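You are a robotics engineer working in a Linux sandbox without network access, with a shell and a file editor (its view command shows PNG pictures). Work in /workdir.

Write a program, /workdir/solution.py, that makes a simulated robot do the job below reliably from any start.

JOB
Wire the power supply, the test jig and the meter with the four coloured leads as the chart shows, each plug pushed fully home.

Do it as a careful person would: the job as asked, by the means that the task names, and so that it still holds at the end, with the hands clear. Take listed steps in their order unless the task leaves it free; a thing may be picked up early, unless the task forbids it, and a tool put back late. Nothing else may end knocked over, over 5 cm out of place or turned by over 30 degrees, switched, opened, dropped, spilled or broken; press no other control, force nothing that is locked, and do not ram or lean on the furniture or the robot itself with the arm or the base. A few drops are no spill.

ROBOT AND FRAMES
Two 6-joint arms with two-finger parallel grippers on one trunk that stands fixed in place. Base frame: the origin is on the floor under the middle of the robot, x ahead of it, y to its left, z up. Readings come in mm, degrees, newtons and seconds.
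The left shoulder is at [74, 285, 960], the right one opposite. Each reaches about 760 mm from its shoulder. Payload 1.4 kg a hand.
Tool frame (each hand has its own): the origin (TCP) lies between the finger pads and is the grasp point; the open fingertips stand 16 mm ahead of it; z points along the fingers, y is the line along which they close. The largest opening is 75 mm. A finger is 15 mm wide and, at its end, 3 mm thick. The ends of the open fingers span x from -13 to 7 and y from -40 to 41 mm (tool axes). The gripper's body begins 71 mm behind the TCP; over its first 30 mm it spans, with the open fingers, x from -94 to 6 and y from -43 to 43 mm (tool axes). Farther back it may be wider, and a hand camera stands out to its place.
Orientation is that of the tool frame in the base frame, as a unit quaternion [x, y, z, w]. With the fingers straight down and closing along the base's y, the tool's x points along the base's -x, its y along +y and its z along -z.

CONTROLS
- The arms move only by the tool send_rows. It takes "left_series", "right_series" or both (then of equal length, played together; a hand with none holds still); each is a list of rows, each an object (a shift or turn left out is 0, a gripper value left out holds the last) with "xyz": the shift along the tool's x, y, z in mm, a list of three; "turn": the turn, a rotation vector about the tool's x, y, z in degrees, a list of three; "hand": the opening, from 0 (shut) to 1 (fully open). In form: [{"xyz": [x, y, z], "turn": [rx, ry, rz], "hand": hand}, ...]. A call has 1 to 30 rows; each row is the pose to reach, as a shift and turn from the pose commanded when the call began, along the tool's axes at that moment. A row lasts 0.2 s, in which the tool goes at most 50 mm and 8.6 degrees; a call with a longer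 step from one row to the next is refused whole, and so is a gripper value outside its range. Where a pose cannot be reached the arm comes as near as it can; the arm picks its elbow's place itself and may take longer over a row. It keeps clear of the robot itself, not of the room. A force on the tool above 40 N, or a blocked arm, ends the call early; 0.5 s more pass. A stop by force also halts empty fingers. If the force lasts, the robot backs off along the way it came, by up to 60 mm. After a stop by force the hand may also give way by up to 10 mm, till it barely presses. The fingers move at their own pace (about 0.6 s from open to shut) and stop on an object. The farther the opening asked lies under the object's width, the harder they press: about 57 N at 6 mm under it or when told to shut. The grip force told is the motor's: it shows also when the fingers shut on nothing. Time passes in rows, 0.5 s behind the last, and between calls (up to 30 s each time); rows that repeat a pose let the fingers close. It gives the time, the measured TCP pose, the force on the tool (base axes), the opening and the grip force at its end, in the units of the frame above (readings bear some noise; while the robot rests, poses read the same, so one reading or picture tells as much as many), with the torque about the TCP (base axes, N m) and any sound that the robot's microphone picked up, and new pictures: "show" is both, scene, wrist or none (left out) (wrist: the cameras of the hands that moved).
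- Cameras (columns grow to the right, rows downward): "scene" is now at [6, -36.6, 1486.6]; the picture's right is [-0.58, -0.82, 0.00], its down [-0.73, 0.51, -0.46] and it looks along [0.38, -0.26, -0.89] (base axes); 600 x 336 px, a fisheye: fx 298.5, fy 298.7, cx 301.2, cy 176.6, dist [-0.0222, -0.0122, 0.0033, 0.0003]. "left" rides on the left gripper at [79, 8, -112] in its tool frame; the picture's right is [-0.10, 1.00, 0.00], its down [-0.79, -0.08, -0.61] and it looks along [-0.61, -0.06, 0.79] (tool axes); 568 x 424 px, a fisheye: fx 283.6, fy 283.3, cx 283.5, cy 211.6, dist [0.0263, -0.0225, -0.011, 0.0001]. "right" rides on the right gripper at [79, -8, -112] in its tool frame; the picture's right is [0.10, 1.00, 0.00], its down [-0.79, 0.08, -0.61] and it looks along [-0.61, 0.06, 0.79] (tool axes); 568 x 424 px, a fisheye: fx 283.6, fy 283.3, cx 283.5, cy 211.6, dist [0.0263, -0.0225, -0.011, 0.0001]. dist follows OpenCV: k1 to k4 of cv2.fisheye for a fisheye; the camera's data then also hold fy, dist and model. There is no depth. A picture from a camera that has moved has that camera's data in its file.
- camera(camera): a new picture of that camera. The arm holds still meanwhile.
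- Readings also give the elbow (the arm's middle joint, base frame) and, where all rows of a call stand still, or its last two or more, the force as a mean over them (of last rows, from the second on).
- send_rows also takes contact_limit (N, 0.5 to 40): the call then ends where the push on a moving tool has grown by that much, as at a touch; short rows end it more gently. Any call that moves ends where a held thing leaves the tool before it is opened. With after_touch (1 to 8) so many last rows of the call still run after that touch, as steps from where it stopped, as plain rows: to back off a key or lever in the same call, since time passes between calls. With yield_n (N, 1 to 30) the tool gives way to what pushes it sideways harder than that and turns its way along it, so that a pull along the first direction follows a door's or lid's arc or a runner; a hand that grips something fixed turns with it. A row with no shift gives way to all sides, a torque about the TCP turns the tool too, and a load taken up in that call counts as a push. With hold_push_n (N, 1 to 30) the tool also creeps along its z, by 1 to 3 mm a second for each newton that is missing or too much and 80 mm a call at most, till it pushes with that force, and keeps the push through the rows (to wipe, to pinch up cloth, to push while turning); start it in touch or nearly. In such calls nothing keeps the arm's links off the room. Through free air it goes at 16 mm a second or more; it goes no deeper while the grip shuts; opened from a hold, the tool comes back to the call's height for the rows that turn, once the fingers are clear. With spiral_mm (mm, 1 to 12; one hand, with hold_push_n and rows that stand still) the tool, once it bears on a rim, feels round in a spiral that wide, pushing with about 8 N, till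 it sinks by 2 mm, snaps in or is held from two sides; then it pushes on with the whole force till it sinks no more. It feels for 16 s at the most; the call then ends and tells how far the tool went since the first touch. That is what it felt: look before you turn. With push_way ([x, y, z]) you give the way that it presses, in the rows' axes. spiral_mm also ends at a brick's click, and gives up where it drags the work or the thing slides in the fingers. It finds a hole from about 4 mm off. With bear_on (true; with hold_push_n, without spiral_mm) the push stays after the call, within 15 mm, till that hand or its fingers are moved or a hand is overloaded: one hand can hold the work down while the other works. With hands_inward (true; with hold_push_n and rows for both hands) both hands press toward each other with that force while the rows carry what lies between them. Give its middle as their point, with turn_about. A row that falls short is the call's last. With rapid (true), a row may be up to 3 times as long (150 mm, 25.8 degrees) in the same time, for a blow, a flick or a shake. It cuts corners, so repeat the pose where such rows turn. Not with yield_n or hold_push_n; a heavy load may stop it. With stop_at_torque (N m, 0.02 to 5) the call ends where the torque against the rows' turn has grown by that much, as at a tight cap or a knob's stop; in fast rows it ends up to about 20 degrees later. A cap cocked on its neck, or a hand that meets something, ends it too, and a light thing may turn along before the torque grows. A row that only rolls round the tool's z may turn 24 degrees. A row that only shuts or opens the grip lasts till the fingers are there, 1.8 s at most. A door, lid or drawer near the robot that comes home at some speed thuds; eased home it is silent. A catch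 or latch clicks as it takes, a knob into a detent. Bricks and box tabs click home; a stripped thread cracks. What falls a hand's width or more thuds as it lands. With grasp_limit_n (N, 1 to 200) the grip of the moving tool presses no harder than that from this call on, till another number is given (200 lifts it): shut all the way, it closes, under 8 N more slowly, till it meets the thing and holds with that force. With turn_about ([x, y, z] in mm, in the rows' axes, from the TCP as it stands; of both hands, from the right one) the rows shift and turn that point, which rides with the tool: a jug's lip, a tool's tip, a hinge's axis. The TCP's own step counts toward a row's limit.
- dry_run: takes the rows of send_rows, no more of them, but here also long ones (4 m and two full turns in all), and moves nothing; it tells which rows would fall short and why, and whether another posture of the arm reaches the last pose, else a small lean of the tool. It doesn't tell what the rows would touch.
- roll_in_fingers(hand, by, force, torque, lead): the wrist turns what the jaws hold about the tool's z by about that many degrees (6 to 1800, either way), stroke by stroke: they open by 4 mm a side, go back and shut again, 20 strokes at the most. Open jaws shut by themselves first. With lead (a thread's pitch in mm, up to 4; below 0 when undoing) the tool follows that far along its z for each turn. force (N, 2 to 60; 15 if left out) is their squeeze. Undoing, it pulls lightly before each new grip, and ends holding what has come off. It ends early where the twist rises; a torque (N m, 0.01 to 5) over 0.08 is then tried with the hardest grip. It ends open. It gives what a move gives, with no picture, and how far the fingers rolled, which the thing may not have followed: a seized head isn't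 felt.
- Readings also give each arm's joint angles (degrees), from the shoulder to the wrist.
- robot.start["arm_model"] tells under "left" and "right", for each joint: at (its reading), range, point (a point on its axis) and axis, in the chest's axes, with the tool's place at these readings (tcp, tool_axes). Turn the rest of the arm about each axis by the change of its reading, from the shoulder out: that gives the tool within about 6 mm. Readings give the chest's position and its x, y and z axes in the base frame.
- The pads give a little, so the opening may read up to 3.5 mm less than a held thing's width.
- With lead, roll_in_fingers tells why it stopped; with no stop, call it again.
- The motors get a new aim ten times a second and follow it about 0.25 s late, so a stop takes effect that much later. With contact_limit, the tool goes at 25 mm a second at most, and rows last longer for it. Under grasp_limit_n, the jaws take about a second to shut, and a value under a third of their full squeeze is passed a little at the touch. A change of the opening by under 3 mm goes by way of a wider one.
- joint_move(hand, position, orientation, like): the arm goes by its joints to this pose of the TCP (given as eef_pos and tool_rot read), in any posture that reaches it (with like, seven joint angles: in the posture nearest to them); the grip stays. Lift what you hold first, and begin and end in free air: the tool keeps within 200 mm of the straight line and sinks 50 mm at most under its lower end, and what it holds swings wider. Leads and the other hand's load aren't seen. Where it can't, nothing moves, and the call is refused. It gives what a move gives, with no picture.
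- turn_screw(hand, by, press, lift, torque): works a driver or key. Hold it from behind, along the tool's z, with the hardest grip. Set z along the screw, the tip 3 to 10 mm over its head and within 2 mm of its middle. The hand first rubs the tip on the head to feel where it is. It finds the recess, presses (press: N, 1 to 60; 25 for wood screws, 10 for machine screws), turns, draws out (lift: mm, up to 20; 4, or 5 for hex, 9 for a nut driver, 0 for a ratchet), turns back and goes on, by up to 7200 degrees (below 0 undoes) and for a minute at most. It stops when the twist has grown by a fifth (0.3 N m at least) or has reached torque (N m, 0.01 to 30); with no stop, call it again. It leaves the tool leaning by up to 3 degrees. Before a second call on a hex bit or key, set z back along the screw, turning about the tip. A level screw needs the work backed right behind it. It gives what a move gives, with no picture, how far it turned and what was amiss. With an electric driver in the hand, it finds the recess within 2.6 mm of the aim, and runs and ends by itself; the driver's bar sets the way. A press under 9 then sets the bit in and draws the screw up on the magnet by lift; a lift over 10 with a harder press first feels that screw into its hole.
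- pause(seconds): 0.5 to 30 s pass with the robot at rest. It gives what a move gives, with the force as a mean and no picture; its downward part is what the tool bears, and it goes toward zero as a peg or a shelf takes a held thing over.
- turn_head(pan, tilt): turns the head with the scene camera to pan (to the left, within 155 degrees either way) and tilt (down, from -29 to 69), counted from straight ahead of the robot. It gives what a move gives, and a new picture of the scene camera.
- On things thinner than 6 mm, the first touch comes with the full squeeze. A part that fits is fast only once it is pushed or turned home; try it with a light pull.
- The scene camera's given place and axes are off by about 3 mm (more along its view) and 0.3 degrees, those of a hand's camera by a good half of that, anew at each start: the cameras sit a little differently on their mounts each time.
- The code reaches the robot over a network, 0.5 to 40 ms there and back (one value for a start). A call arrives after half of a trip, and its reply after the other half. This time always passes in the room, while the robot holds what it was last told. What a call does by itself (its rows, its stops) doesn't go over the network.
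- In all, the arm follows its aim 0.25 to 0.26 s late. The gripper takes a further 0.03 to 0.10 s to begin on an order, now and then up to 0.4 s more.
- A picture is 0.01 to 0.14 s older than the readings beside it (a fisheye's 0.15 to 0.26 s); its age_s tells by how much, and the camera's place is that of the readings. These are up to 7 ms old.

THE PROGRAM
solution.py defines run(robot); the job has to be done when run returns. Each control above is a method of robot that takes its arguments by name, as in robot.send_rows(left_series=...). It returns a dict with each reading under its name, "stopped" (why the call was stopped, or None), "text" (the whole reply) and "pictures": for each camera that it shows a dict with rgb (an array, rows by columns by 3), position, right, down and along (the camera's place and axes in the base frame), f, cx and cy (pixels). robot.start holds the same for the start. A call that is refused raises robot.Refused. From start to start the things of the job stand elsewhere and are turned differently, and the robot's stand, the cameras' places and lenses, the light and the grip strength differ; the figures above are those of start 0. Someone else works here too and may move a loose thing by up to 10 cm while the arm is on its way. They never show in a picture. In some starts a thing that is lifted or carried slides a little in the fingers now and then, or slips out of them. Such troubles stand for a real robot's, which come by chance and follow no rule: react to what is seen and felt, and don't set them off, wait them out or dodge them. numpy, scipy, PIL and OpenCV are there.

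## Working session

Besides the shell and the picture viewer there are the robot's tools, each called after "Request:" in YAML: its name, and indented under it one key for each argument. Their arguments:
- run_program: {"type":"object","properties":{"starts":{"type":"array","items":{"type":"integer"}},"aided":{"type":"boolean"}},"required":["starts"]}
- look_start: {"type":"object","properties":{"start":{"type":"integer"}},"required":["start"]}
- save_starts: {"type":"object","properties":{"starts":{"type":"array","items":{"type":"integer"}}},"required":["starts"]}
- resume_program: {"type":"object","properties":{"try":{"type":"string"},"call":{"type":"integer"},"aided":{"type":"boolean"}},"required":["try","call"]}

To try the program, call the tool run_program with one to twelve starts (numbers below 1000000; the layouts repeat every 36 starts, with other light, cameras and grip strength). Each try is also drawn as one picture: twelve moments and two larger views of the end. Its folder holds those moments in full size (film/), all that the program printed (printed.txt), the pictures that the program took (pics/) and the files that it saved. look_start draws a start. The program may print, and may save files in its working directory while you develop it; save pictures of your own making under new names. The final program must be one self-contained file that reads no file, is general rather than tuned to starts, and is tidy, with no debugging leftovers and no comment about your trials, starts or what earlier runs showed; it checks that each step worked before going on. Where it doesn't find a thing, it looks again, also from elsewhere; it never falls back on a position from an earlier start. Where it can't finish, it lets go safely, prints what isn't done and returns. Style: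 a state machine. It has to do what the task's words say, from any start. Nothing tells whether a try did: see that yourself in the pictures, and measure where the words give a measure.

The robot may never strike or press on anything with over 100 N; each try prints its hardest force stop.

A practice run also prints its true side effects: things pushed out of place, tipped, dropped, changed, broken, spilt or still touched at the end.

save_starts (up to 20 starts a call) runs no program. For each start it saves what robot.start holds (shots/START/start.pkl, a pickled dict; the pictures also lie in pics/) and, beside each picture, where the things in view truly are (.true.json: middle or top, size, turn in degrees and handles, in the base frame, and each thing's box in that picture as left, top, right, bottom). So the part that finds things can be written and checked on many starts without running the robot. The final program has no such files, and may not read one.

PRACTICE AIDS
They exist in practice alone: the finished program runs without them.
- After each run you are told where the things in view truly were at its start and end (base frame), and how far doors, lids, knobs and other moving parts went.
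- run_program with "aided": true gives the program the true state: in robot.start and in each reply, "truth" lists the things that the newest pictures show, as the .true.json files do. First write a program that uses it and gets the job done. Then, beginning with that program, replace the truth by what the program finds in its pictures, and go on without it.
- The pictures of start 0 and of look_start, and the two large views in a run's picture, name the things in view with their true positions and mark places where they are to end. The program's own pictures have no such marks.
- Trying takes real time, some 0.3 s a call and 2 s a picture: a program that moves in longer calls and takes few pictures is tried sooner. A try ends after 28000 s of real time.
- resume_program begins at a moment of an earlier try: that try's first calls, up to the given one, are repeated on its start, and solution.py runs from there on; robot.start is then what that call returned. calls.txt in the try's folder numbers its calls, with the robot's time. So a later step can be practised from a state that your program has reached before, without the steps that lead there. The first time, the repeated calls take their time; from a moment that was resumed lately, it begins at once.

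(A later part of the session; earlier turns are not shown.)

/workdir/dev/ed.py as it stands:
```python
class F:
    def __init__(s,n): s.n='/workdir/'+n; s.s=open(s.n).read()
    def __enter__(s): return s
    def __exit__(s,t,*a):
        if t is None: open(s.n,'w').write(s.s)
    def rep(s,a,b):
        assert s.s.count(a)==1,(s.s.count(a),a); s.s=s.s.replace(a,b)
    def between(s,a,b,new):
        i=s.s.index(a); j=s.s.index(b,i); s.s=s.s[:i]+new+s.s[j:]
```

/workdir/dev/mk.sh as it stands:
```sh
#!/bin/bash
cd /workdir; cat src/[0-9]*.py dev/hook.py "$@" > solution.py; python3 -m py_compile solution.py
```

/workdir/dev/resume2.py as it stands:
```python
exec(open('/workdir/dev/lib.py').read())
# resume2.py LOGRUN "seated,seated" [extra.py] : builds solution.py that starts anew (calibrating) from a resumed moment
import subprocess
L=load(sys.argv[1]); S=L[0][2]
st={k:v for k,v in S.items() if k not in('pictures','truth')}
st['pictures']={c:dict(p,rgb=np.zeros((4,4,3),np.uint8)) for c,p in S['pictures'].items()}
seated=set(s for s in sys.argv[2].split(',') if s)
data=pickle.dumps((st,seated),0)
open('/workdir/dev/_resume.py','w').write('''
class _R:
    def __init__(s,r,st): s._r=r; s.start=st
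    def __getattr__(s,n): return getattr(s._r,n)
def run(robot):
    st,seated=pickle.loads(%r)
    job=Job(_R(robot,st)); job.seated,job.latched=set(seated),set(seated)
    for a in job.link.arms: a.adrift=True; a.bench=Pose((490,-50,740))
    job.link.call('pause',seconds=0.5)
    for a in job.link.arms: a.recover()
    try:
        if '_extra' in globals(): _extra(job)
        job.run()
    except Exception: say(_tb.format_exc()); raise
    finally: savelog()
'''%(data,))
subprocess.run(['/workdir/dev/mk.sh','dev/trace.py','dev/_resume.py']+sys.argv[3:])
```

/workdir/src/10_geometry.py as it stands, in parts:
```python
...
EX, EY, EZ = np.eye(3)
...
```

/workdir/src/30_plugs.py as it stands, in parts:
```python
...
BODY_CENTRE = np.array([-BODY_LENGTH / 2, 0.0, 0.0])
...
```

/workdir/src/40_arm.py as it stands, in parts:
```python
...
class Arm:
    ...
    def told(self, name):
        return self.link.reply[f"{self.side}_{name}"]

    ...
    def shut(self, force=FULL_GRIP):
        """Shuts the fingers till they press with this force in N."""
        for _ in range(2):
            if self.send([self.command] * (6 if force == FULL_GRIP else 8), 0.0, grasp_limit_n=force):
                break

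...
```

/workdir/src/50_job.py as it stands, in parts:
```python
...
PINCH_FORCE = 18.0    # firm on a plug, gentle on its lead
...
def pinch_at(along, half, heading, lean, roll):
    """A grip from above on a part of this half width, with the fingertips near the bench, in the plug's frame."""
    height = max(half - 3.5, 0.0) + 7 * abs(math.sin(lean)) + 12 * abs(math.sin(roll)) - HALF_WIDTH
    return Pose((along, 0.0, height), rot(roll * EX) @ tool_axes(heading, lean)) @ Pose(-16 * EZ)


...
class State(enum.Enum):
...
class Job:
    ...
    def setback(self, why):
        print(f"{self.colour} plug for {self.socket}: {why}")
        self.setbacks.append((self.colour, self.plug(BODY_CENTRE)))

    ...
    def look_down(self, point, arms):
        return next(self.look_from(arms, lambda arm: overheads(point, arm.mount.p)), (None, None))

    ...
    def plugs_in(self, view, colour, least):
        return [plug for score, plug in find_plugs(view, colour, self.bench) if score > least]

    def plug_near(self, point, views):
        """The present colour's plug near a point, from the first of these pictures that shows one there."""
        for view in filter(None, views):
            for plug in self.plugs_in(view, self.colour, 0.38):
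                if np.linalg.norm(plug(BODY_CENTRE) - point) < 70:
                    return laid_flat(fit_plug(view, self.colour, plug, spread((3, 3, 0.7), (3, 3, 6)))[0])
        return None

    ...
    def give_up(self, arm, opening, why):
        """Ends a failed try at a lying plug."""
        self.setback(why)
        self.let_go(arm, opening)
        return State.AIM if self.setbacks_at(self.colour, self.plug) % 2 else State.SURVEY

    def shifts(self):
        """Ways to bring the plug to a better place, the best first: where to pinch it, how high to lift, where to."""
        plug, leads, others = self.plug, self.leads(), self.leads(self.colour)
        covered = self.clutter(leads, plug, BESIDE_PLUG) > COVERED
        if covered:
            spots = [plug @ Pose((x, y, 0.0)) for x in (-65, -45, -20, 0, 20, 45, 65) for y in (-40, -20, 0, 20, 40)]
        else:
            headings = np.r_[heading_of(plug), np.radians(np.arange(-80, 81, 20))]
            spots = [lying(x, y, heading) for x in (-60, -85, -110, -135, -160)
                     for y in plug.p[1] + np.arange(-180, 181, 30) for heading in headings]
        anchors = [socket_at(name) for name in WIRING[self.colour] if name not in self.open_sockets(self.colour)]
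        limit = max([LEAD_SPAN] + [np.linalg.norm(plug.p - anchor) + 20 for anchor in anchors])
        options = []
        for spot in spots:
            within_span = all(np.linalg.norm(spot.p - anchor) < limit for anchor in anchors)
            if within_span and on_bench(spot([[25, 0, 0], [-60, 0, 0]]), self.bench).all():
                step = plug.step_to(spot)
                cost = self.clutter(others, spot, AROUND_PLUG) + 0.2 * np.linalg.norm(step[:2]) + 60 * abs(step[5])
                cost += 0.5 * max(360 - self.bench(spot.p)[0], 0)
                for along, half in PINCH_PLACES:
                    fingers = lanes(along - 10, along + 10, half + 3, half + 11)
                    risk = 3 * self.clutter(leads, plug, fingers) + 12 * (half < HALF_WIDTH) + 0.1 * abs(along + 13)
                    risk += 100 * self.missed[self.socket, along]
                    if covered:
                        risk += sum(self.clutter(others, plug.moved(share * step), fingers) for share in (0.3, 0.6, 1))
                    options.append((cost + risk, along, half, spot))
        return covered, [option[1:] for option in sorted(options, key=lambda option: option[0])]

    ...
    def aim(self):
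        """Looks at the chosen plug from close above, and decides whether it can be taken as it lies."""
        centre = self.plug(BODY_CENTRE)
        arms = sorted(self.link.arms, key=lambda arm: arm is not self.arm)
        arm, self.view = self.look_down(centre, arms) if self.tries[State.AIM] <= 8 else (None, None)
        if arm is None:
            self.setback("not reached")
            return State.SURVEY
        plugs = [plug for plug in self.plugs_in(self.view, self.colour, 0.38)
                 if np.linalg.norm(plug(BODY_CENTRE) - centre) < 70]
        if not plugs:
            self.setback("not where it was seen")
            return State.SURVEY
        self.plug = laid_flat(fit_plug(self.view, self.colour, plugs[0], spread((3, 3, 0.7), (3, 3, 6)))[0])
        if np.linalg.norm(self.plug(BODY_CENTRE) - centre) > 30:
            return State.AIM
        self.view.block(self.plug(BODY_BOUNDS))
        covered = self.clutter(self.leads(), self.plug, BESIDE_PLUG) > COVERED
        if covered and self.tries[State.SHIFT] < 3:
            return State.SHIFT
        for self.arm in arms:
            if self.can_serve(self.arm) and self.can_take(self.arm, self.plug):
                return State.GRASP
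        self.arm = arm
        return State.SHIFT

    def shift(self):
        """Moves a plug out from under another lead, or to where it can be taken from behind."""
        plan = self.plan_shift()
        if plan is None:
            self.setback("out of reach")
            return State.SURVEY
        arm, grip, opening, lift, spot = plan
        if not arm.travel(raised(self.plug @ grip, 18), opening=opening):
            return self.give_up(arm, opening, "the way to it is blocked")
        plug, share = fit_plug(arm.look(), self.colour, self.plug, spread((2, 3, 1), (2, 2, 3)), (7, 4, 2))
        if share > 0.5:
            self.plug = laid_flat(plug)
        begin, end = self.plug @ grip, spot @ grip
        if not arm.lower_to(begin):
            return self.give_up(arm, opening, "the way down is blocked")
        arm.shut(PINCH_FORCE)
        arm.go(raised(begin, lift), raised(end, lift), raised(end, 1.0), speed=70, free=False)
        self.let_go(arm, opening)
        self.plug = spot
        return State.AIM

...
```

```bash
cd /workdir && python3 - <<'E'
import sys; sys.path.insert(0,'dev')
from ed import F
with F('src/50_job.py') as f:
    f.rep('options.append((cost + risk, along, half, spot))','options.append((cost + risk, (along, half), spot))')
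    f.rep('''        """Ways to bring the plug to a better place, the best first: where to pinch it, how high to lift, where to."""''','''        """Whether the plug is covered, and ways to better its place, the best first: where to pinch it, where to."""''')
    f.between('''        plugs = [plug for plug in self.plugs_in(self.view, self.colour, 0.38)
''','''        if np.linalg.norm(self.plug(BODY_CENTRE) - centre) > 30:''','''        aslant = (self.look_down(centre + aside * EY, arms)[1] for aside in (170, -170))
        plug = self.plug_near(centre, itertools.chain([self.view], aslant))
        if plug is None:
            self.setback("not where it was seen")
            return State.SURVEY
        self.plug = plug
''')
    f.rep('''"""Looks at the chosen plug from close above, and decides whether it can be taken as it lies."""''','''"""Looks at the chosen plug from close above, or else aslant, and decides whether it can be taken as it lies."""''')
    f.rep('''        arm, grip, opening, lift, spot = plan
''','''        arm, (along, half), axes, lift, spot = plan
        grip, opening = pinch_at(along, half, *axes), 2 * half + 12
''')
    f.rep('''        arm.shut(PINCH_FORCE)
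''','''        arm.shut(PINCH_FORCE)
        if arm.told("opening") < 1.5:
            self.missed[self.socket, along] += 1
            return self.give_up(arm, opening, "not pinched")
''')
E
awk 'length>120{print FILENAME": "FNR}' src/*.py; grep -n "def aim" -A55 src/50_job.py
```

```text
325:    def aim(self):
326-        """Looks at the chosen plug from close above, or else aslant, and decides whether it can be taken as it lies."""
327-        centre = self.plug(BODY_CENTRE)
328-        arms = sorted(self.link.arms, key=lambda arm: arm is not self.arm)
329-        arm, self.view = self.look_down(centre, arms) if self.tries[State.AIM] <= 8 else (None, None)
330-        if arm is None:
331-            self.setback("not reached")
332-            return State.SURVEY
333-        aslant = (self.look_down(centre + aside * EY, arms)[1] for aside in (170, -170))
334-        plug = self.plug_near(centre, itertools.chain([self.view], aslant))
335-        if plug is None:
336-            self.setback("not where it was seen")
337-            return State.SURVEY
338-        self.plug = plug
339-        if np.linalg.norm(self.plug(BODY_CENTRE) - centre) > 30:
340-            return State.AIM
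341-        self.view.block(self.plug(BODY_BOUNDS))
342-        covered = self.clutter(self.leads(), self.plug, BESIDE_PLUG) > COVERED
343-        if covered and self.tries[State.SHIFT] < 3:
344-            return State.SHIFT
345-        for self.arm in arms:
346-            if self.can_serve(self.arm) and self.can_take(self.arm, self.plug):
347-                return State.GRASP
348-        self.arm = arm
349-        return State.SHIFT
350-
351-    def shift(self):
352-        """Moves a plug out from under another lead, or to where it can be taken from behind."""
353-        plan = self.plan_shift()
354-        if plan is None:
355-            self.setback("out of reach")
356-            return State.SURVEY
357-        arm, (along, half), axes, lift, spot = plan
358-        grip, opening = pinch_at(along, half, *axes), 2 * half + 12
359-        if not arm.travel(raised(self.plug @ grip, 18), opening=opening):
360-            return self.give_up(arm, opening, "the way to it is blocked")
361-        plug, share = fit_plug(arm.look(), self.colour, self.plug, spread((2, 3, 1), (2, 2, 3)), (7, 4, 2))
362-        if share > 0.5:
363-            self.plug = laid_flat(plug)
364-        begin, end = self.plug @ grip, spot @ grip
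365-        if not arm.lower_to(begin):
366-            return self.give_up(arm, opening, "the way down is blocked")
367-        arm.shut(PINCH_FORCE)
368-        if arm.told("opening") < 1.5:
369-            self.missed[self.socket, along] += 1
370-            return self.give_up(arm, opening, "not pinched")
371-        arm.go(raised(begin, lift), raised(end, lift), raised(end, 1.0), speed=70, free=False)
372-        self.let_go(arm, opening)
373-        self.plug = spot
374-        return State.AIM
375-
376-    def grasp(self):
377-        """Takes the plug from behind, by the sides of its body."""
378-        arm, grip = self.arm, Pose(-self.arm.middle * EY) @ GRIP
379-        opening, play = (30, 4.0) if self.clutter(self.leads(), self.plug, WIDE_OF_PLUG) < 10 else (21, 1.8)
380-        crossed = self.clutter(self.leads(self.colour), self.plug, BEHIND_PLUG) > 30
```

```bash
cd /workdir && python3 dev/resume2.py 038_start6063 "0 V,IN -,24 V,IN +,C,COM,A" && echo ok
```

```text
ok
```

Request:
resume_program:
  try: "037_start6063"
  call: 688
  aided: true

```text
start 6063: the program ran to its end; ended at 895 s after 102 calls; force stops 0; side effects: none; picture: runs/042_start6063/film.png
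truly, at the start (base frame, mm): black test lead middle [299.0, 117.0, 743.0]; black plug middle [404.0, 200.0, 746.0], turned -85.0 degrees; black plug middle [416.0, 51.0, 746.0], turned -85.0 degrees; red test lead middle [235.0, 36.0, 745.0]; red plug middle [338.0, 126.0, 746.0], turned -78.0 degrees; red plug middle [354.0, -21.0, 746.0], turned -83.0 degrees; blue test lead middle [225.0, -42.0, 742.0]; blue plug middle [346.0, 14.0, 746.0], turned -98.0 degrees; blue plug middle [325.0, -131.0, 746.0], turned -99.0 degrees; yellow test lead middle [244.0, -279.0, 743.0]; yellow plug middle [344.0, -190.0, 746.0], turned -83.0 degrees; yellow plug middle [364.0, -339.0, 746.0], turned -83.0 degrees
truly, at the end (base frame, mm): black test lead middle [367.0, 138.0, 760.0]; black plug middle [473.0, 225.0, 785.0], turned -90.0 degrees; black plug middle [473.0, 50.0, 785.0], turned -90.0 degrees; red test lead middle [366.0, 87.0, 764.0]; red plug middle [473.0, 170.0, 785.0], turned -90.0 degrees; red plug middle [473.0, 0.0, 785.0], turned -90.0 degrees; blue test lead middle [373.0, -259.0, 761.0]; blue plug middle [473.0, -150.0, 785.0], turned -90.0 degrees; blue plug middle [473.0, -380.0, 785.0], turned -90.0 degrees; yellow test lead middle [373.0, -155.0, 759.0]; yellow plug middle [473.0, -50.0, 785.0], turned -90.0 degrees; yellow plug middle [473.0, -270.0, 785.0], turned -90.0 degrees; carton of cable ties middle [495.0, 495.0, 760.0], turned -93.0 degrees; spool of purple wire middle [495.0, -510.0, 763.0], turned -90.0 degrees; spool of grey wire middle [495.0, -595.0, 763.0], turned -90.0 degrees; carton of crimps middle [495.0, 410.0, 760.0], turned -91.0 degrees
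```

```bash
cd /workdir && grep -v "look\| F " runs/042_start6063/trace.txt | cut -c1-170 | sed -n 1,70p
```

```text
== START None None None i 4
   bench [493.12 -54.62 745.31]
== CALIBRATE None None None i 7
== SURVEY None None None i 21
   find yellow 0.28[-104 -307 -45]
   loose {'yellow': ['[-104 -307 -45]']}
== CHOOSE None None None i 24
== AIM yellow VOLT right i 24
   find yellow 0.28[-109 -307 -45] 0.24[-153 -238 105] 0.19[-178 -217 127] 0.17[-175 -106 82] 0.16[-188 -166 105]
   find yellow 0.48[-107 -310 -53] 0.25[-147 -254 -60] 0.20[-169 -120 -98] 0.20[-187 -167 -105] 0.18[-43 28 180]
   fit_plug yellow [-107.7 -309.1 6.0] hd -53 d [-1.6 -0.2 -0.2] [-7.8 -0.4 -1.0] share 0.73 loc True
   clutter 15 behind 212 lean -8
== SHIFT yellow VOLT right i 30
   fit_plug yellow [-106.6 -307.7 6.4] hd -45 d [-0.5 1.8 0.2] [-2.0 -1.0 8.7] share 0.55 loc True
   lower True 1 [-1.6 0.2 -1.3]
   shifted to [-76 -285 -53]
== AIM yellow VOLT right i 40
   find yellow 0.59[-72 -284 -38] 0.25[-158 -191 -67] 0.24[-149 -215 135] 0.17[-169 -107 82] 0.15[-163 -74 75]
   fit_plug yellow [-72.6 -282.9 6.5] hd -37 d [-1.0 0.2 0.4] [-1.1 3.7 0.2] share 0.95 loc True
   clutter 0 behind 0 lean -8
== GRASP yellow VOLT right i 45
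   fit_plug yellow [-71.5 -282.6 6.5] hd -36 d [0.7 0.9 0.4] [3.8 -0.3 1.2] share 0.89 loc True
   lower True 1 [-3.2 -0.9 -1.5]
   held [1.6 0.0 1.5] open 11.7
== LIFT yellow VOLT right i 49
== MEASURE yellow VOLT right i 50
   fit_held yellow tip [-0.0 -0.3 0.5] pitch -2.3 [0.59 0.69 0.64 0.61 0.27 0.46] loc True
== APPROACH yellow VOLT right i 54
   tip [-2.9 1.2 0.0] seen [-2.9 2.0 0.3] open 11.7
== APPROACH yellow VOLT right i 57
   tip [-4.4 0.3 1.1] seen [-4.4 0.9 1.4] open 11.7
== CATCH yellow VOLT right i 60
   tip [3.6 0.1 -0.6] seen [-4.4 0.9 1.4] open 11.7
== PRESS yellow VOLT right i 61
   tip [17.2 -0.2 0.8] seen [-4.4 0.9 1.4] open 11.7
== RELEASE yellow VOLT right i 68
== CHECK yellow VOLT right i 70
   gap VOLT -0.3 True
== SURVEY yellow VOLT right i 73
   loose {'yellow': ['[-104 -307 -45]']}
== INSPECT yellow VOLT right i 73
   gap 0 V -0.3 True
== INSPECT black 0 V right i 78
   gap IN - -0.6 True
== INSPECT black IN - right i 81
   gap 24 V -0.6 True
== INSPECT red 24 V right i 84
   gap IN + -0.3 True
== INSPECT red IN + right i 89
   gap C -0.1 True
== INSPECT blue C right i 92
   gap COM -0.1 True
== INSPECT blue COM right i 95
   gap A -0.1 True
== INSPECT yellow A right i 98
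   gap VOLT -0.3 True
== INSPECT yellow VOLT right i 101
== FINISH yellow VOLT right i 101
```

```bash
cd /workdir && dev/mk.sh dev/trace.py
```

```text
(no output)
```

Request:
run_program:
  starts: [735,737,744,752,753,754,727,729,730,732,733,734]
  aided: true

```text
start 735: the program ran to its end; ended at 870 s after 842 calls; force stops 0; side effects: none; picture: runs/043_start735/film.png
truly, at the start (base frame, mm): black test lead middle [299.0, 117.0, 743.0]; black plug middle [404.0, 200.0, 746.0], turned -85.0 degrees; black plug middle [416.0, 51.0, 746.0], turned -85.0 degrees; red test lead middle [235.0, 36.0, 745.0]; red plug middle [338.0, 126.0, 746.0], turned -78.0 degrees; red plug middle [354.0, -21.0, 746.0], turned -83.0 degrees; blue test lead middle [225.0, -42.0, 742.0]; blue plug middle [346.0, 14.0, 746.0], turned -98.0 degrees; blue plug middle [325.0, -131.0, 746.0], turned -99.0 degrees; yellow test lead middle [244.0, -279.0, 743.0]; yellow plug middle [344.0, -190.0, 746.0], turned -83.0 degrees; yellow plug middle [364.0, -339.0, 746.0], turned -83.0 degrees
truly, at the end (base frame, mm): black test lead middle [367.0, 138.0, 759.0]; black plug middle [473.0, 225.0, 785.0], turned -90.0 degrees; black plug middle [472.0, 50.0, 785.0], turned -90.0 degrees; red test lead middle [366.0, 87.0, 764.0]; red plug middle [473.0, 170.0, 785.0], turned -90.0 degrees; red plug middle [473.0, 0.0, 785.0], turned -90.0 degrees; blue test lead middle [374.0, -260.0, 760.0]; blue plug middle [473.0, -150.0, 785.0], turned -90.0 degrees; blue plug middle [473.0, -380.0, 785.0], turned -90.0 degrees; yellow test lead middle [374.0, -158.0, 759.0]; yellow plug middle [473.0, -50.0, 785.0], turned -90.0 degrees; yellow plug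 middle [473.0, -270.0, 785.0], turned -90.0 degrees; spool of purple wire middle [495.0, -510.0, 763.0], turned -90.0 degrees; carton of cable ties middle [495.0, 495.0, 760.0], turned -93.0 degrees; spool of grey wire middle [495.0, -595.0, 763.0], turned -90.0 degrees; carton of crimps middle [495.0, 410.0, 760.0], turned -91.0 degrees

start 737: the program ran to its end; ended at 763 s after 415 calls; force stops 0; side effects: none; picture: runs/043_start737/film.png
truly, at the start (base frame, mm): black test lead middle [282.0, 135.0, 743.0]; black plug middle [337.0, 263.0, 746.0], turned -54.0 degrees; black plug middle [409.0, 137.0, 746.0], turned -52.0 degrees; red test lead middle [304.0, 154.0, 743.0]; red plug middle [445.0, 188.0, 746.0], turned -109.0 degrees; red plug middle [368.0, 36.0, 747.0], turned -113.0 degrees; blue test lead middle [342.0, -50.0, 743.0]; blue plug middle [476.0, -44.0, 746.0], turned -122.0 degrees; blue plug middle [397.0, -172.0, 746.0], turned -122.0 degrees; yellow test lead middle [311.0, -268.0, 743.0]; yellow plug middle [444.0, -252.0, 746.0], turned -117.0 degrees; yellow plug middle [376.0, -385.0, 746.0], turned -117.0 degrees
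truly, at the end (base frame, mm): black test lead middle [417.0, 187.0, 759.0]; black plug middle [523.0, 275.0, 785.0], turned -90.0 degrees; black plug middle [523.0, 100.0, 785.0], turned -90.0 degrees; red test lead middle [425.0, 159.0, 762.0]; red plug middle [523.0, 220.0, 785.0], turned -90.0 degrees; red plug middle [523.0, 50.0, 785.0], turned -91.0 degrees; blue test lead middle [427.0, -205.0, 758.0]; blue plug middle [523.0, -100.0, 785.0], turned -90.0 degrees; blue plug middle [523.0, -330.0, 785.0], turned -90.0 degrees; yellow test lead middle [428.0, -129.0, 760.0]; yellow plug middle [523.0, 0.0, 785.0], turned -89.0 degrees; yellow plug middle [523.0, -220.0, 785.0], turned -90.0 degrees; spool of grey wire middle [545.0, -545.0, 763.0], turned -90.0 degrees; spool of purple wire middle [545.0, -460.0, 763.0], turned -90.0 degrees; carton of cable ties middle [545.0, 545.0, 760.0], turned -93.0 degrees; carton of crimps middle [545.0, 460.0, 760.0], turned -91.0 degrees

start 744: the program ran to its end; ended at 804 s after 667 calls; force stops 0; side effects: none; picture: runs/043_start744/film.png
truly, at the start (base frame, mm): black test lead middle [237.0, 255.0, 739.0]; black plug middle [333.0, 348.0, 746.0], turned -80.0 degrees; black plug middle [361.0, 201.0, 747.0], turned -80.0 degrees; red test lead middle [359.0, 209.0, 743.0]; red plug middle [485.0, 256.0, 746.0], turned -103.0 degrees; red plug middle [451.0, 110.0, 746.0], turned -103.0 degrees; blue test lead middle [318.0, -34.0, 743.0]; blue plug middle [421.0, 52.0, 746.0], turned -84.0 degrees; blue plug middle [437.0, -97.0, 746.0], turned -84.0 degrees; yellow test lead middle [209.0, -118.0, 728.0]; yellow plug middle [332.0, -71.0, 747.0], turned -104.0 degrees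; yellow plug middle [296.0, -217.0, 746.0], turned -103.0 degrees
truly, at the end (base frame, mm): black test lead middle [417.0, 236.0, 761.0]; black plug middle [523.0, 325.0, 785.0], turned -90.0 degrees; black plug middle [523.0, 150.0, 785.0], turned -90.0 degrees; red test lead middle [424.0, 205.0, 759.0]; red plug middle [523.0, 270.0, 785.0], turned -90.0 degrees; red plug middle [523.0, 100.0, 785.0], turned -90.0 degrees; blue test lead middle [425.0, -163.0, 758.0]; blue plug middle [523.0, -50.0, 785.0], turned -90.0 degrees; blue plug middle [523.0, -280.0, 785.0], turned -90.0 degrees; yellow test lead middle [422.0, -63.0, 760.0]; yellow plug middle [523.0, 50.0, 785.0], turned -90.0 degrees; yellow plug middle [523.0, -170.0, 785.0], turned -90.0 degrees; carton of crimps middle [545.0, 510.0, 760.0], turned -91.0 degrees; carton of cable ties middle [545.0, 595.0, 760.0], turned -93.0 degrees; spool of grey wire middle [545.0, -495.0, 763.0], turned -90.0 degrees; spool of purple wire middle [545.0, -410.0, 763.0], turned -90.0 degrees

start 752: the program ran to its end; ended at 688 s after 380 calls; force stops 0; side effects: none; picture: runs/043_start752/film.png
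truly, at the start (base frame, mm): black test lead middle [341.0, 269.0, 743.0]; black plug middle [471.0, 303.0, 746.0], turned -109.0 degrees; black plug middle [422.0, 162.0, 746.0], turned -109.0 degrees; red test lead middle [354.0, 55.0, 743.0]; red plug middle [476.0, 110.0, 746.0], turned -100.0 degrees; red plug middle [450.0, -38.0, 746.0], turned -100.0 degrees; blue test lead middle [314.0, -73.0, 744.0]; blue plug middle [428.0, 0.0, 746.0], turned -91.0 degrees; blue plug middle [424.0, -150.0, 746.0], turned -92.0 degrees; yellow test lead middle [366.0, -318.0, 743.0]; yellow plug middle [475.0, -240.0, 746.0], turned -88.0 degrees; yellow plug middle [479.0, -390.0, 746.0], turned -88.0 degrees
truly, at the end (base frame, mm): black test lead middle [417.0, 138.0, 761.0]; black plug middle [523.0, 225.0, 785.0], turned -90.0 degrees; black plug middle [523.0, 50.0, 785.0], turned -90.0 degrees; red test lead middle [424.0, 60.0, 757.0]; red plug middle [523.0, 169.0, 785.0], turned -89.0 degrees; red plug middle [523.0, -1.0, 785.0], turned -89.0 degrees; blue test lead middle [424.0, -256.0, 760.0]; blue plug middle [523.0, -150.0, 785.0], turned -90.0 degrees; blue plug middle [523.0, -380.0, 785.0], turned -90.0 degrees; yellow test lead middle [422.0, -163.0, 760.0]; yellow plug middle [523.0, -50.0, 785.0], turned -90.0 degrees; yellow plug middle [523.0, -270.0, 785.0], turned -90.0 degrees; spool of purple wire middle [545.0, -510.0, 763.0], turned -90.0 degrees; spool of grey wire middle [545.0, -595.0, 763.0], turned -90.0 degrees; carton of cable ties middle [545.0, 495.0, 760.0], turned -93.0 degrees; carton of crimps middle [545.0, 410.0, 760.0], turned -91.0 degrees

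start 753: the program ran to its end; ended at 684 s after 378 calls; force stops 0; side effects: none; picture: runs/043_start753/film.png
truly, at the start (base frame, mm): black test lead middle [349.0, 399.0, 743.0]; black plug middle [470.0, 457.0, 746.0], turned -99.0 degrees; black plug middle [448.0, 308.0, 746.0], turned -99.0 degrees; red test lead middle [357.0, 187.0, 743.0]; red plug middle [479.0, 244.0, 746.0], turned -99.0 degrees; red plug middle [456.0, 95.0, 746.0], turned -99.0 degrees; blue test lead middle [297.0, -19.0, 743.0]; blue plug middle [420.0, 36.0, 746.0], turned -100.0 degrees; blue plug middle [393.0, -112.0, 746.0], turned -100.0 degrees; yellow test lead middle [317.0, -267.0, 743.0]; yellow plug middle [421.0, -182.0, 746.0], turned -85.0 degrees; yellow plug middle [434.0, -332.0, 746.0], turned -85.0 degrees; spool of purple wire middle [545.0, -410.0, 763.0], turned -90.0 degrees; spool of grey wire middle [545.0, -495.0, 763.0], turned -90.0 degrees; spool of green wire middle [630.0, -410.0, 763.0], turned -90.0 degrees; spool of orange wire middle [630.0, -495.0, 763.0], turned -90.0 degrees
truly, at the end (base frame, mm): black test lead middle [419.0, 231.0, 761.0]; black plug middle [523.0, 325.0, 785.0], turned -90.0 degrees; black plug middle [523.0, 150.0, 785.0], turned -90.0 degrees; red test lead middle [421.0, 204.0, 761.0]; red plug middle [523.0, 270.0, 785.0], turned -90.0 degrees; red plug middle [523.0, 100.0, 785.0], turned -90.0 degrees; blue test lead middle [424.0, -163.0, 759.0]; blue plug middle [523.0, -50.0, 785.0], turned -90.0 degrees; blue plug middle [523.0, -280.0, 785.0], turned -90.0 degrees; yellow test lead middle [422.0, -62.0, 760.0]; yellow plug middle [523.0, 50.0, 785.0], turned -90.0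 degrees; yellow plug middle [523.0, -170.0, 785.0], turned -90.0 degrees; carton of crimps middle [545.0, 510.0, 760.0], turned -91.0 degrees; spool of grey wire middle [545.0, -495.0, 763.0], turned -90.0 degrees; carton of cable ties middle [545.0, 595.0, 760.0], turned -93.0 degrees; spool of purple wire middle [545.0, -410.0, 763.0], turned -90.0 degrees

start 754: the program ran to its end; ended at 715 s after 392 calls; force stops 0; side effects: none; picture: runs/043_start754/film.png
truly, at the start (base frame, mm): black test lead middle [247.0, 189.0, 742.0]; black plug middle [367.0, 253.0, 746.0], turned -95.0 degrees; black plug middle [350.0, 104.0, 746.0], turned -97.0 degrees; red test lead middle [274.0, 114.0, 743.0]; red plug middle [407.0, 157.0, 746.0], turned -105.0 degrees; red plug middle [355.0, 17.0, 746.0], turned -101.0 degrees; blue test lead middle [286.0, 7.0, 743.0]; blue plug middle [407.0, 67.0, 746.0], turned -98.0 degrees; blue plug middle [387.0, -82.0, 746.0], turned -97.0 degrees; yellow test lead middle [332.0, -153.0, 743.0]; yellow plug middle [467.0, -125.0, 746.0], turned -114.0 degrees; yellow plug middle [405.0, -261.0, 746.0], turned -114.0 degrees
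truly, at the end (base frame, mm): black test lead middle [418.0, 181.0, 761.0]; black plug middle [523.0, 275.0, 785.0], turned -90.0 degrees; black plug middle [523.0, 100.0, 785.0], turned -90.0 degrees; red test lead middle [420.0, 154.0, 759.0]; red plug middle [523.0, 220.0, 785.0], turned -90.0 degrees; red plug middle [523.0, 50.0, 785.0], turned -91.0 degrees; blue test lead middle [427.0, -202.0, 759.0]; blue plug middle [523.0, -100.0, 785.0], turned -90.0 degrees; blue plug middle [523.0, -330.0, 785.0], turned -90.0 degrees; yellow test lead middle [431.0, -133.0, 760.0]; yellow plug middle [523.0, 0.0, 785.0], turned -90.0 degrees; yellow plug middle [523.0, -220.0, 785.0], turned -90.0 degrees; spool of grey wire middle [545.0, -545.0, 763.0], turned -90.0 degrees; carton of cable ties middle [545.0, 545.0, 760.0], turned -93.0 degrees; spool of purple wire middle [545.0, -460.0, 763.0], turned -90.0 degrees; carton of crimps middle [545.0, 460.0, 760.0], turned -91.0 degrees

start 727: the program ran to its end; ended at 766 s after 525 calls; force stops 0; side effects: none; picture: runs/043_start727/film.png
truly, at the start (base frame, mm): black test lead middle [283.0, 316.0, 743.0]; black plug middle [346.0, 435.0, 746.0], turned -62.0 degrees; black plug middle [417.0, 303.0, 746.0], turned -62.0 degrees; red test lead middle [241.0, 111.0, 744.0]; red plug middle [335.0, 211.0, 746.0], turned -78.0 degrees; red plug middle [365.0, 63.0, 746.0], turned -75.0 degrees; blue test lead middle [244.0, 96.0, 743.0]; blue plug middle [377.0, 117.0, 746.0], turned -117.0 degrees; blue plug middle [312.0, -19.0, 746.0], turned -116.0 degrees; yellow test lead middle [301.0, -192.0, 743.0]; yellow plug middle [435.0, -189.0, 746.0], turned -123.0 degrees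; yellow plug middle [353.0, -315.0, 746.0], turned -123.0 degrees
truly, at the end (base frame, mm): black test lead middle [368.0, 233.0, 761.0]; black plug middle [473.0, 325.0, 785.0], turned -90.0 degrees; black plug middle [473.0, 150.0, 785.0], turned -90.0 degrees; red test lead middle [369.0, 201.0, 759.0]; red plug middle [473.0, 270.0, 785.0], turned -90.0 degrees; red plug middle [473.0, 100.0, 785.0], turned -90.0 degrees; blue test lead middle [377.0, -150.0, 757.0]; blue plug middle [473.0, -50.0, 785.0], turned -90.0 degrees; blue plug middle [473.0, -280.0, 785.0], turned -91.0 degrees; yellow test lead middle [372.0, -64.0, 760.0]; yellow plug middle [473.0, 50.0, 785.0], turned -90.0 degrees; yellow plug middle [473.0, -170.0, 785.0], turned -90.0 degrees; spool of grey wire middle [495.0, -495.0, 763.0], turned -90.0 degrees; carton of crimps middle [495.0, 510.0, 760.0], turned -91.0 degrees; carton of cable ties middle [495.0, 595.0, 760.0], turned -93.0 degrees; spool of purple wire middle [495.0, -410.0, 763.0], turned -90.0 degrees

start 729: the program ran to its end; ended at 680 s after 368 calls; force stops 0; side effects: none; picture: runs/043_start729/film.png
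truly, at the start (base frame, mm): black test lead middle [369.0, 344.0, 743.0]; black plug middle [494.0, 393.0, 746.0], turned -103.0 degrees; black plug middle [461.0, 246.0, 746.0], turned -103.0 degrees; red test lead middle [303.0, 113.0, 744.0]; red plug middle [411.0, 193.0, 746.0], turned -87.0 degrees; red plug middle [418.0, 43.0, 746.0], turned -87.0 degrees; blue test lead middle [351.0, 20.0, 743.0]; blue plug middle [485.0, 24.0, 746.0], turned -123.0 degrees; blue plug middle [404.0, -103.0, 746.0], turned -123.0 degrees; yellow test lead middle [343.0, -245.0, 743.0]; yellow plug middle [473.0, -212.0, 746.0], turned -110.0 degrees; yellow plug middle [422.0, -353.0, 746.0], turned -110.0 degrees
truly, at the end (base frame, mm): black test lead middle [419.0, 182.0, 761.0]; black plug middle [523.0, 275.0, 785.0], turned -90.0 degrees; black plug middle [523.0, 100.0, 785.0], turned -90.0 degrees; red test lead middle [421.0, 154.0, 760.0]; red plug middle [523.0, 220.0, 785.0], turned -90.0 degrees; red plug middle [523.0, 50.0, 785.0], turned -90.0 degrees; blue test lead middle [424.0, -213.0, 759.0]; blue plug middle [523.0, -100.0, 785.0], turned -90.0 degrees; blue plug middle [523.0, -330.0, 785.0], turned -90.0 degrees; yellow test lead middle [423.0, -114.0, 759.0]; yellow plug middle [523.0, 0.0, 785.0], turned -90.0 degrees; yellow plug middle [523.0, -220.0, 785.0], turned -90.0 degrees; carton of cable ties middle [545.0, 545.0, 760.0], turned -93.0 degrees; carton of crimps middle [545.0, 460.0, 760.0], turned -91.0 degrees; spool of grey wire middle [545.0, -545.0, 763.0], turned -90.0 degrees; spool of purple wire middle [545.0, -460.0, 763.0], turned -90.0 degrees

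start 730: the program ran to its end; ended at 744 s after 478 calls; force stops 0; side effects: none; picture: runs/043_start730/film.png
truly, at the start (base frame, mm): black test lead middle [339.0, 222.0, 743.0]; black plug middle [425.0, 326.0, 746.0], turned -74.0 degrees; black plug middle [467.0, 182.0, 746.0], turned -72.0 degrees; red test lead middle [316.0, 133.0, 744.0]; red plug middle [387.0, 245.0, 746.0], turned -67.0 degrees; red plug middle [450.0, 108.0, 746.0], turned -67.0 degrees; blue test lead middle [274.0, -1.0, 743.0]; blue plug middle [343.0, 115.0, 747.0], turned -65.0 degrees; blue plug middle [406.0, -21.0, 746.0], turned -65.0 degrees; yellow test lead middle [330.0, -204.0, 743.0]; yellow plug middle [464.0, -207.0, 746.0], turned -125.0 degrees; yellow plug middle [378.0, -330.0, 746.0], turned -125.0 degrees; carton of crimps middle [545.0, 510.0, 760.0], turned -91.0 degrees
truly, at the end (base frame, mm): black test lead middle [417.0, 237.0, 760.0]; black plug middle [523.0, 325.0, 785.0], turned -90.0 degrees; black plug middle [523.0, 150.0, 785.0], turned -90.0 degrees; red test lead middle [416.0, 183.0, 762.0]; red plug middle [523.0, 270.0, 785.0], turned -90.0 degrees; red plug middle [523.0, 100.0, 785.0], turned -90.0 degrees; blue test lead middle [427.0, -150.0, 759.0]; blue plug middle [523.0, -50.0, 785.0], turned -90.0 degrees; blue plug middle [523.0, -280.0, 785.0], turned -90.0 degrees; yellow test lead middle [427.0, -84.0, 761.0]; yellow plug middle [523.0, 49.0, 785.0], turned -89.0 degrees; yellow plug middle [522.0, -170.0, 785.0], turned -90.0 degrees; spool of grey wire middle [545.0, -495.0, 763.0], turned -90.0 degrees; carton of crimps middle [545.0, 510.0, 760.0], turned -91.0 degrees; carton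 of cable ties middle [545.0, 595.0, 760.0], turned -93.0 degrees; spool of purple wire middle [545.0, -410.0, 763.0], turned -90.0 degrees

start 732: the program ran to its end; ended at 762 s after 480 calls; force stops 0; side effects: none; picture: runs/043_start732/film.png
truly, at the start (base frame, mm): black test lead middle [290.0, 398.0, 743.0]; black plug middle [393.0, 475.0, 746.0], turned -87.0 degrees; black plug middle [411.0, 327.0, 746.0], turned -92.0 degrees; red test lead middle [275.0, 226.0, 743.0]; red plug middle [409.0, 265.0, 746.0], turned -101.0 degrees; red plug middle [356.0, 126.0, 746.0], turned -109.0 degrees; blue test lead middle [302.0, -13.0, 743.0]; blue plug middle [428.0, 35.0, 746.0], turned -103.0 degrees; blue plug middle [394.0, -111.0, 746.0], turned -103.0 degrees; yellow test lead middle [235.0, -317.0, 743.0]; yellow plug middle [300.0, -199.0, 746.0], turned -63.0 degrees; yellow plug middle [368.0, -333.0, 746.0], turned -63.0 degrees; carton of crimps middle [495.0, 510.0, 760.0], turned -91.0 degrees; carton of ferrules middle [580.0, 510.0, 770.0], turned -87.0 degrees
truly, at the end (base frame, mm): black test lead middle [370.0, 230.0, 761.0]; black plug middle [473.0, 325.0, 785.0], turned -90.0 degrees; black plug middle [473.0, 150.0, 785.0], turned -90.0 degrees; red test lead middle [372.0, 206.0, 760.0]; red plug middle [473.0, 270.0, 785.0], turned -90.0 degrees; red plug middle [473.0, 100.0, 785.0], turned -90.0 degrees; blue test lead middle [374.0, -164.0, 759.0]; blue plug middle [473.0, -50.0, 785.0], turned -90.0 degrees; blue plug middle [473.0, -280.0, 785.0], turned -90.0 degrees; yellow test lead middle [372.0, -59.0, 761.0]; yellow plug middle [473.0, 50.0, 785.0], turned -90.0 degrees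; yellow plug middle [473.0, -170.0, 785.0], turned -90.0 degrees; carton of crimps middle [495.0, 510.0, 760.0], turned -91.0 degrees; spool of grey wire middle [495.0, -495.0, 763.0], turned -90.0 degrees; carton of cable ties middle [495.0, 595.0, 760.0], turned -93.0 degrees; spool of purple wire middle [495.0, -410.0, 763.0], turned -90.0 degrees

start 733: the program ran to its end; ended at 711 s after 400 calls; force stops 0; side effects: none; picture: runs/043_start733/film.png
truly, at the start (base frame, mm): black test lead middle [277.0, 253.0, 743.0]; black plug middle [409.0, 279.0, 746.0], turned -113.0 degrees; black plug middle [351.0, 141.0, 746.0], turned -113.0 degrees; red test lead middle [336.0, -113.0, 743.0]; red plug middle [435.0, -22.0, 746.0], turned -81.0 degrees; red plug middle [458.0, -171.0, 746.0], turned -81.0 degrees; blue test lead middle [336.0, -148.0, 744.0]; blue plug middle [464.0, -100.0, 746.0], turned -101.0 degrees; blue plug middle [427.0, -245.0, 746.0], turned -105.0 degrees; yellow test lead middle [346.0, -452.0, 743.0]; yellow plug middle [425.0, -343.0, 746.0], turned -70.0 degrees; yellow plug middle [477.0, -484.0, 746.0], turned -70.0 degrees
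truly, at the end (base frame, mm): black test lead middle [417.0, 90.0, 761.0]; black plug middle [523.0, 175.0, 785.0], turned -90.0 degrees; black plug middle [523.0, 0.0, 785.0], turned -90.0 degrees; red test lead middle [416.0, 37.0, 762.0]; red plug middle [523.0, 120.0, 785.0], turned -90.0 degrees; red plug middle [522.0, -51.0, 785.0], turned -89.0 degrees; blue test lead middle [425.0, -324.0, 769.0]; blue plug middle [523.0, -430.0, 785.0], turned -91.0 degrees; blue plug middle [523.0, -200.0, 785.0], turned -90.0 degrees; yellow test lead middle [422.0, -210.0, 760.0]; yellow plug middle [523.0, -100.0, 785.0], turned -90.0 degrees; yellow plug middle [523.0, -320.0, 785.0], turned -90.0 degrees; spool of purple wire middle [545.0, -560.0, 763.0], turned -90.0 degrees; carton of cable ties middle [545.0, 445.0, 760.0], turned -93.0 degrees; spool of grey wire middle [545.0, -645.0, 763.0], turned -90.0 degrees

start 734: the program ran to its end; ended at 764 s after 412 calls; force stops 0; side effects: none; picture: runs/043_start734/film.png
truly, at the start (base frame, mm): black test lead middle [346.0, 229.0, 743.0]; black plug middle [476.0, 264.0, 746.0], turned -109.0 degrees; black plug middle [428.0, 122.0, 746.0], turned -109.0 degrees; red test lead middle [331.0, -8.0, 745.0]; red plug middle [439.0, 73.0, 746.0], turned -86.0 degrees; red plug middle [446.0, -77.0, 746.0], turned -89.0 degrees; blue test lead middle [331.0, 3.0, 743.0]; blue plug middle [466.0, 12.0, 746.0], turned -121.0 degrees; blue plug middle [388.0, -118.0, 746.0], turned -118.0 degrees; yellow test lead middle [320.0, -175.0, 743.0]; yellow plug middle [458.0, -176.0, 746.0], turned -126.0 degrees; yellow plug middle [369.0, -297.0, 746.0], turned -126.0 degrees
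truly, at the end (base frame, mm): black test lead middle [417.0, 188.0, 760.0]; black plug middle [523.0, 275.0, 785.0], turned -90.0 degrees; black plug middle [523.0, 100.0, 785.0], turned -90.0 degrees; red test lead middle [431.0, 92.0, 764.0]; red plug middle [523.0, 219.0, 785.0], turned -88.0 degrees; red plug middle [523.0, 49.0, 785.0], turned -89.0 degrees; blue test lead middle [430.0, -192.0, 762.0]; blue plug middle [523.0, -100.0, 785.0], turned -90.0 degrees; blue plug middle [523.0, -330.0, 785.0], turned -90.0 degrees; yellow test lead middle [428.0, -133.0, 761.0]; yellow plug middle [523.0, 0.0, 785.0], turned -90.0 degrees; yellow plug middle [523.0, -220.0, 785.0], turned -90.0 degrees; spool of grey wire middle [545.0, -545.0, 763.0], turned -90.0 degrees; carton of cable ties middle [545.0, 545.0, 760.0], turned -93.0 degrees; spool of purple wire middle [545.0, -460.0, 763.0], turned -90.0 degrees; carton of crimps middle [545.0, 460.0, 760.0], turned -91.0 degrees
```

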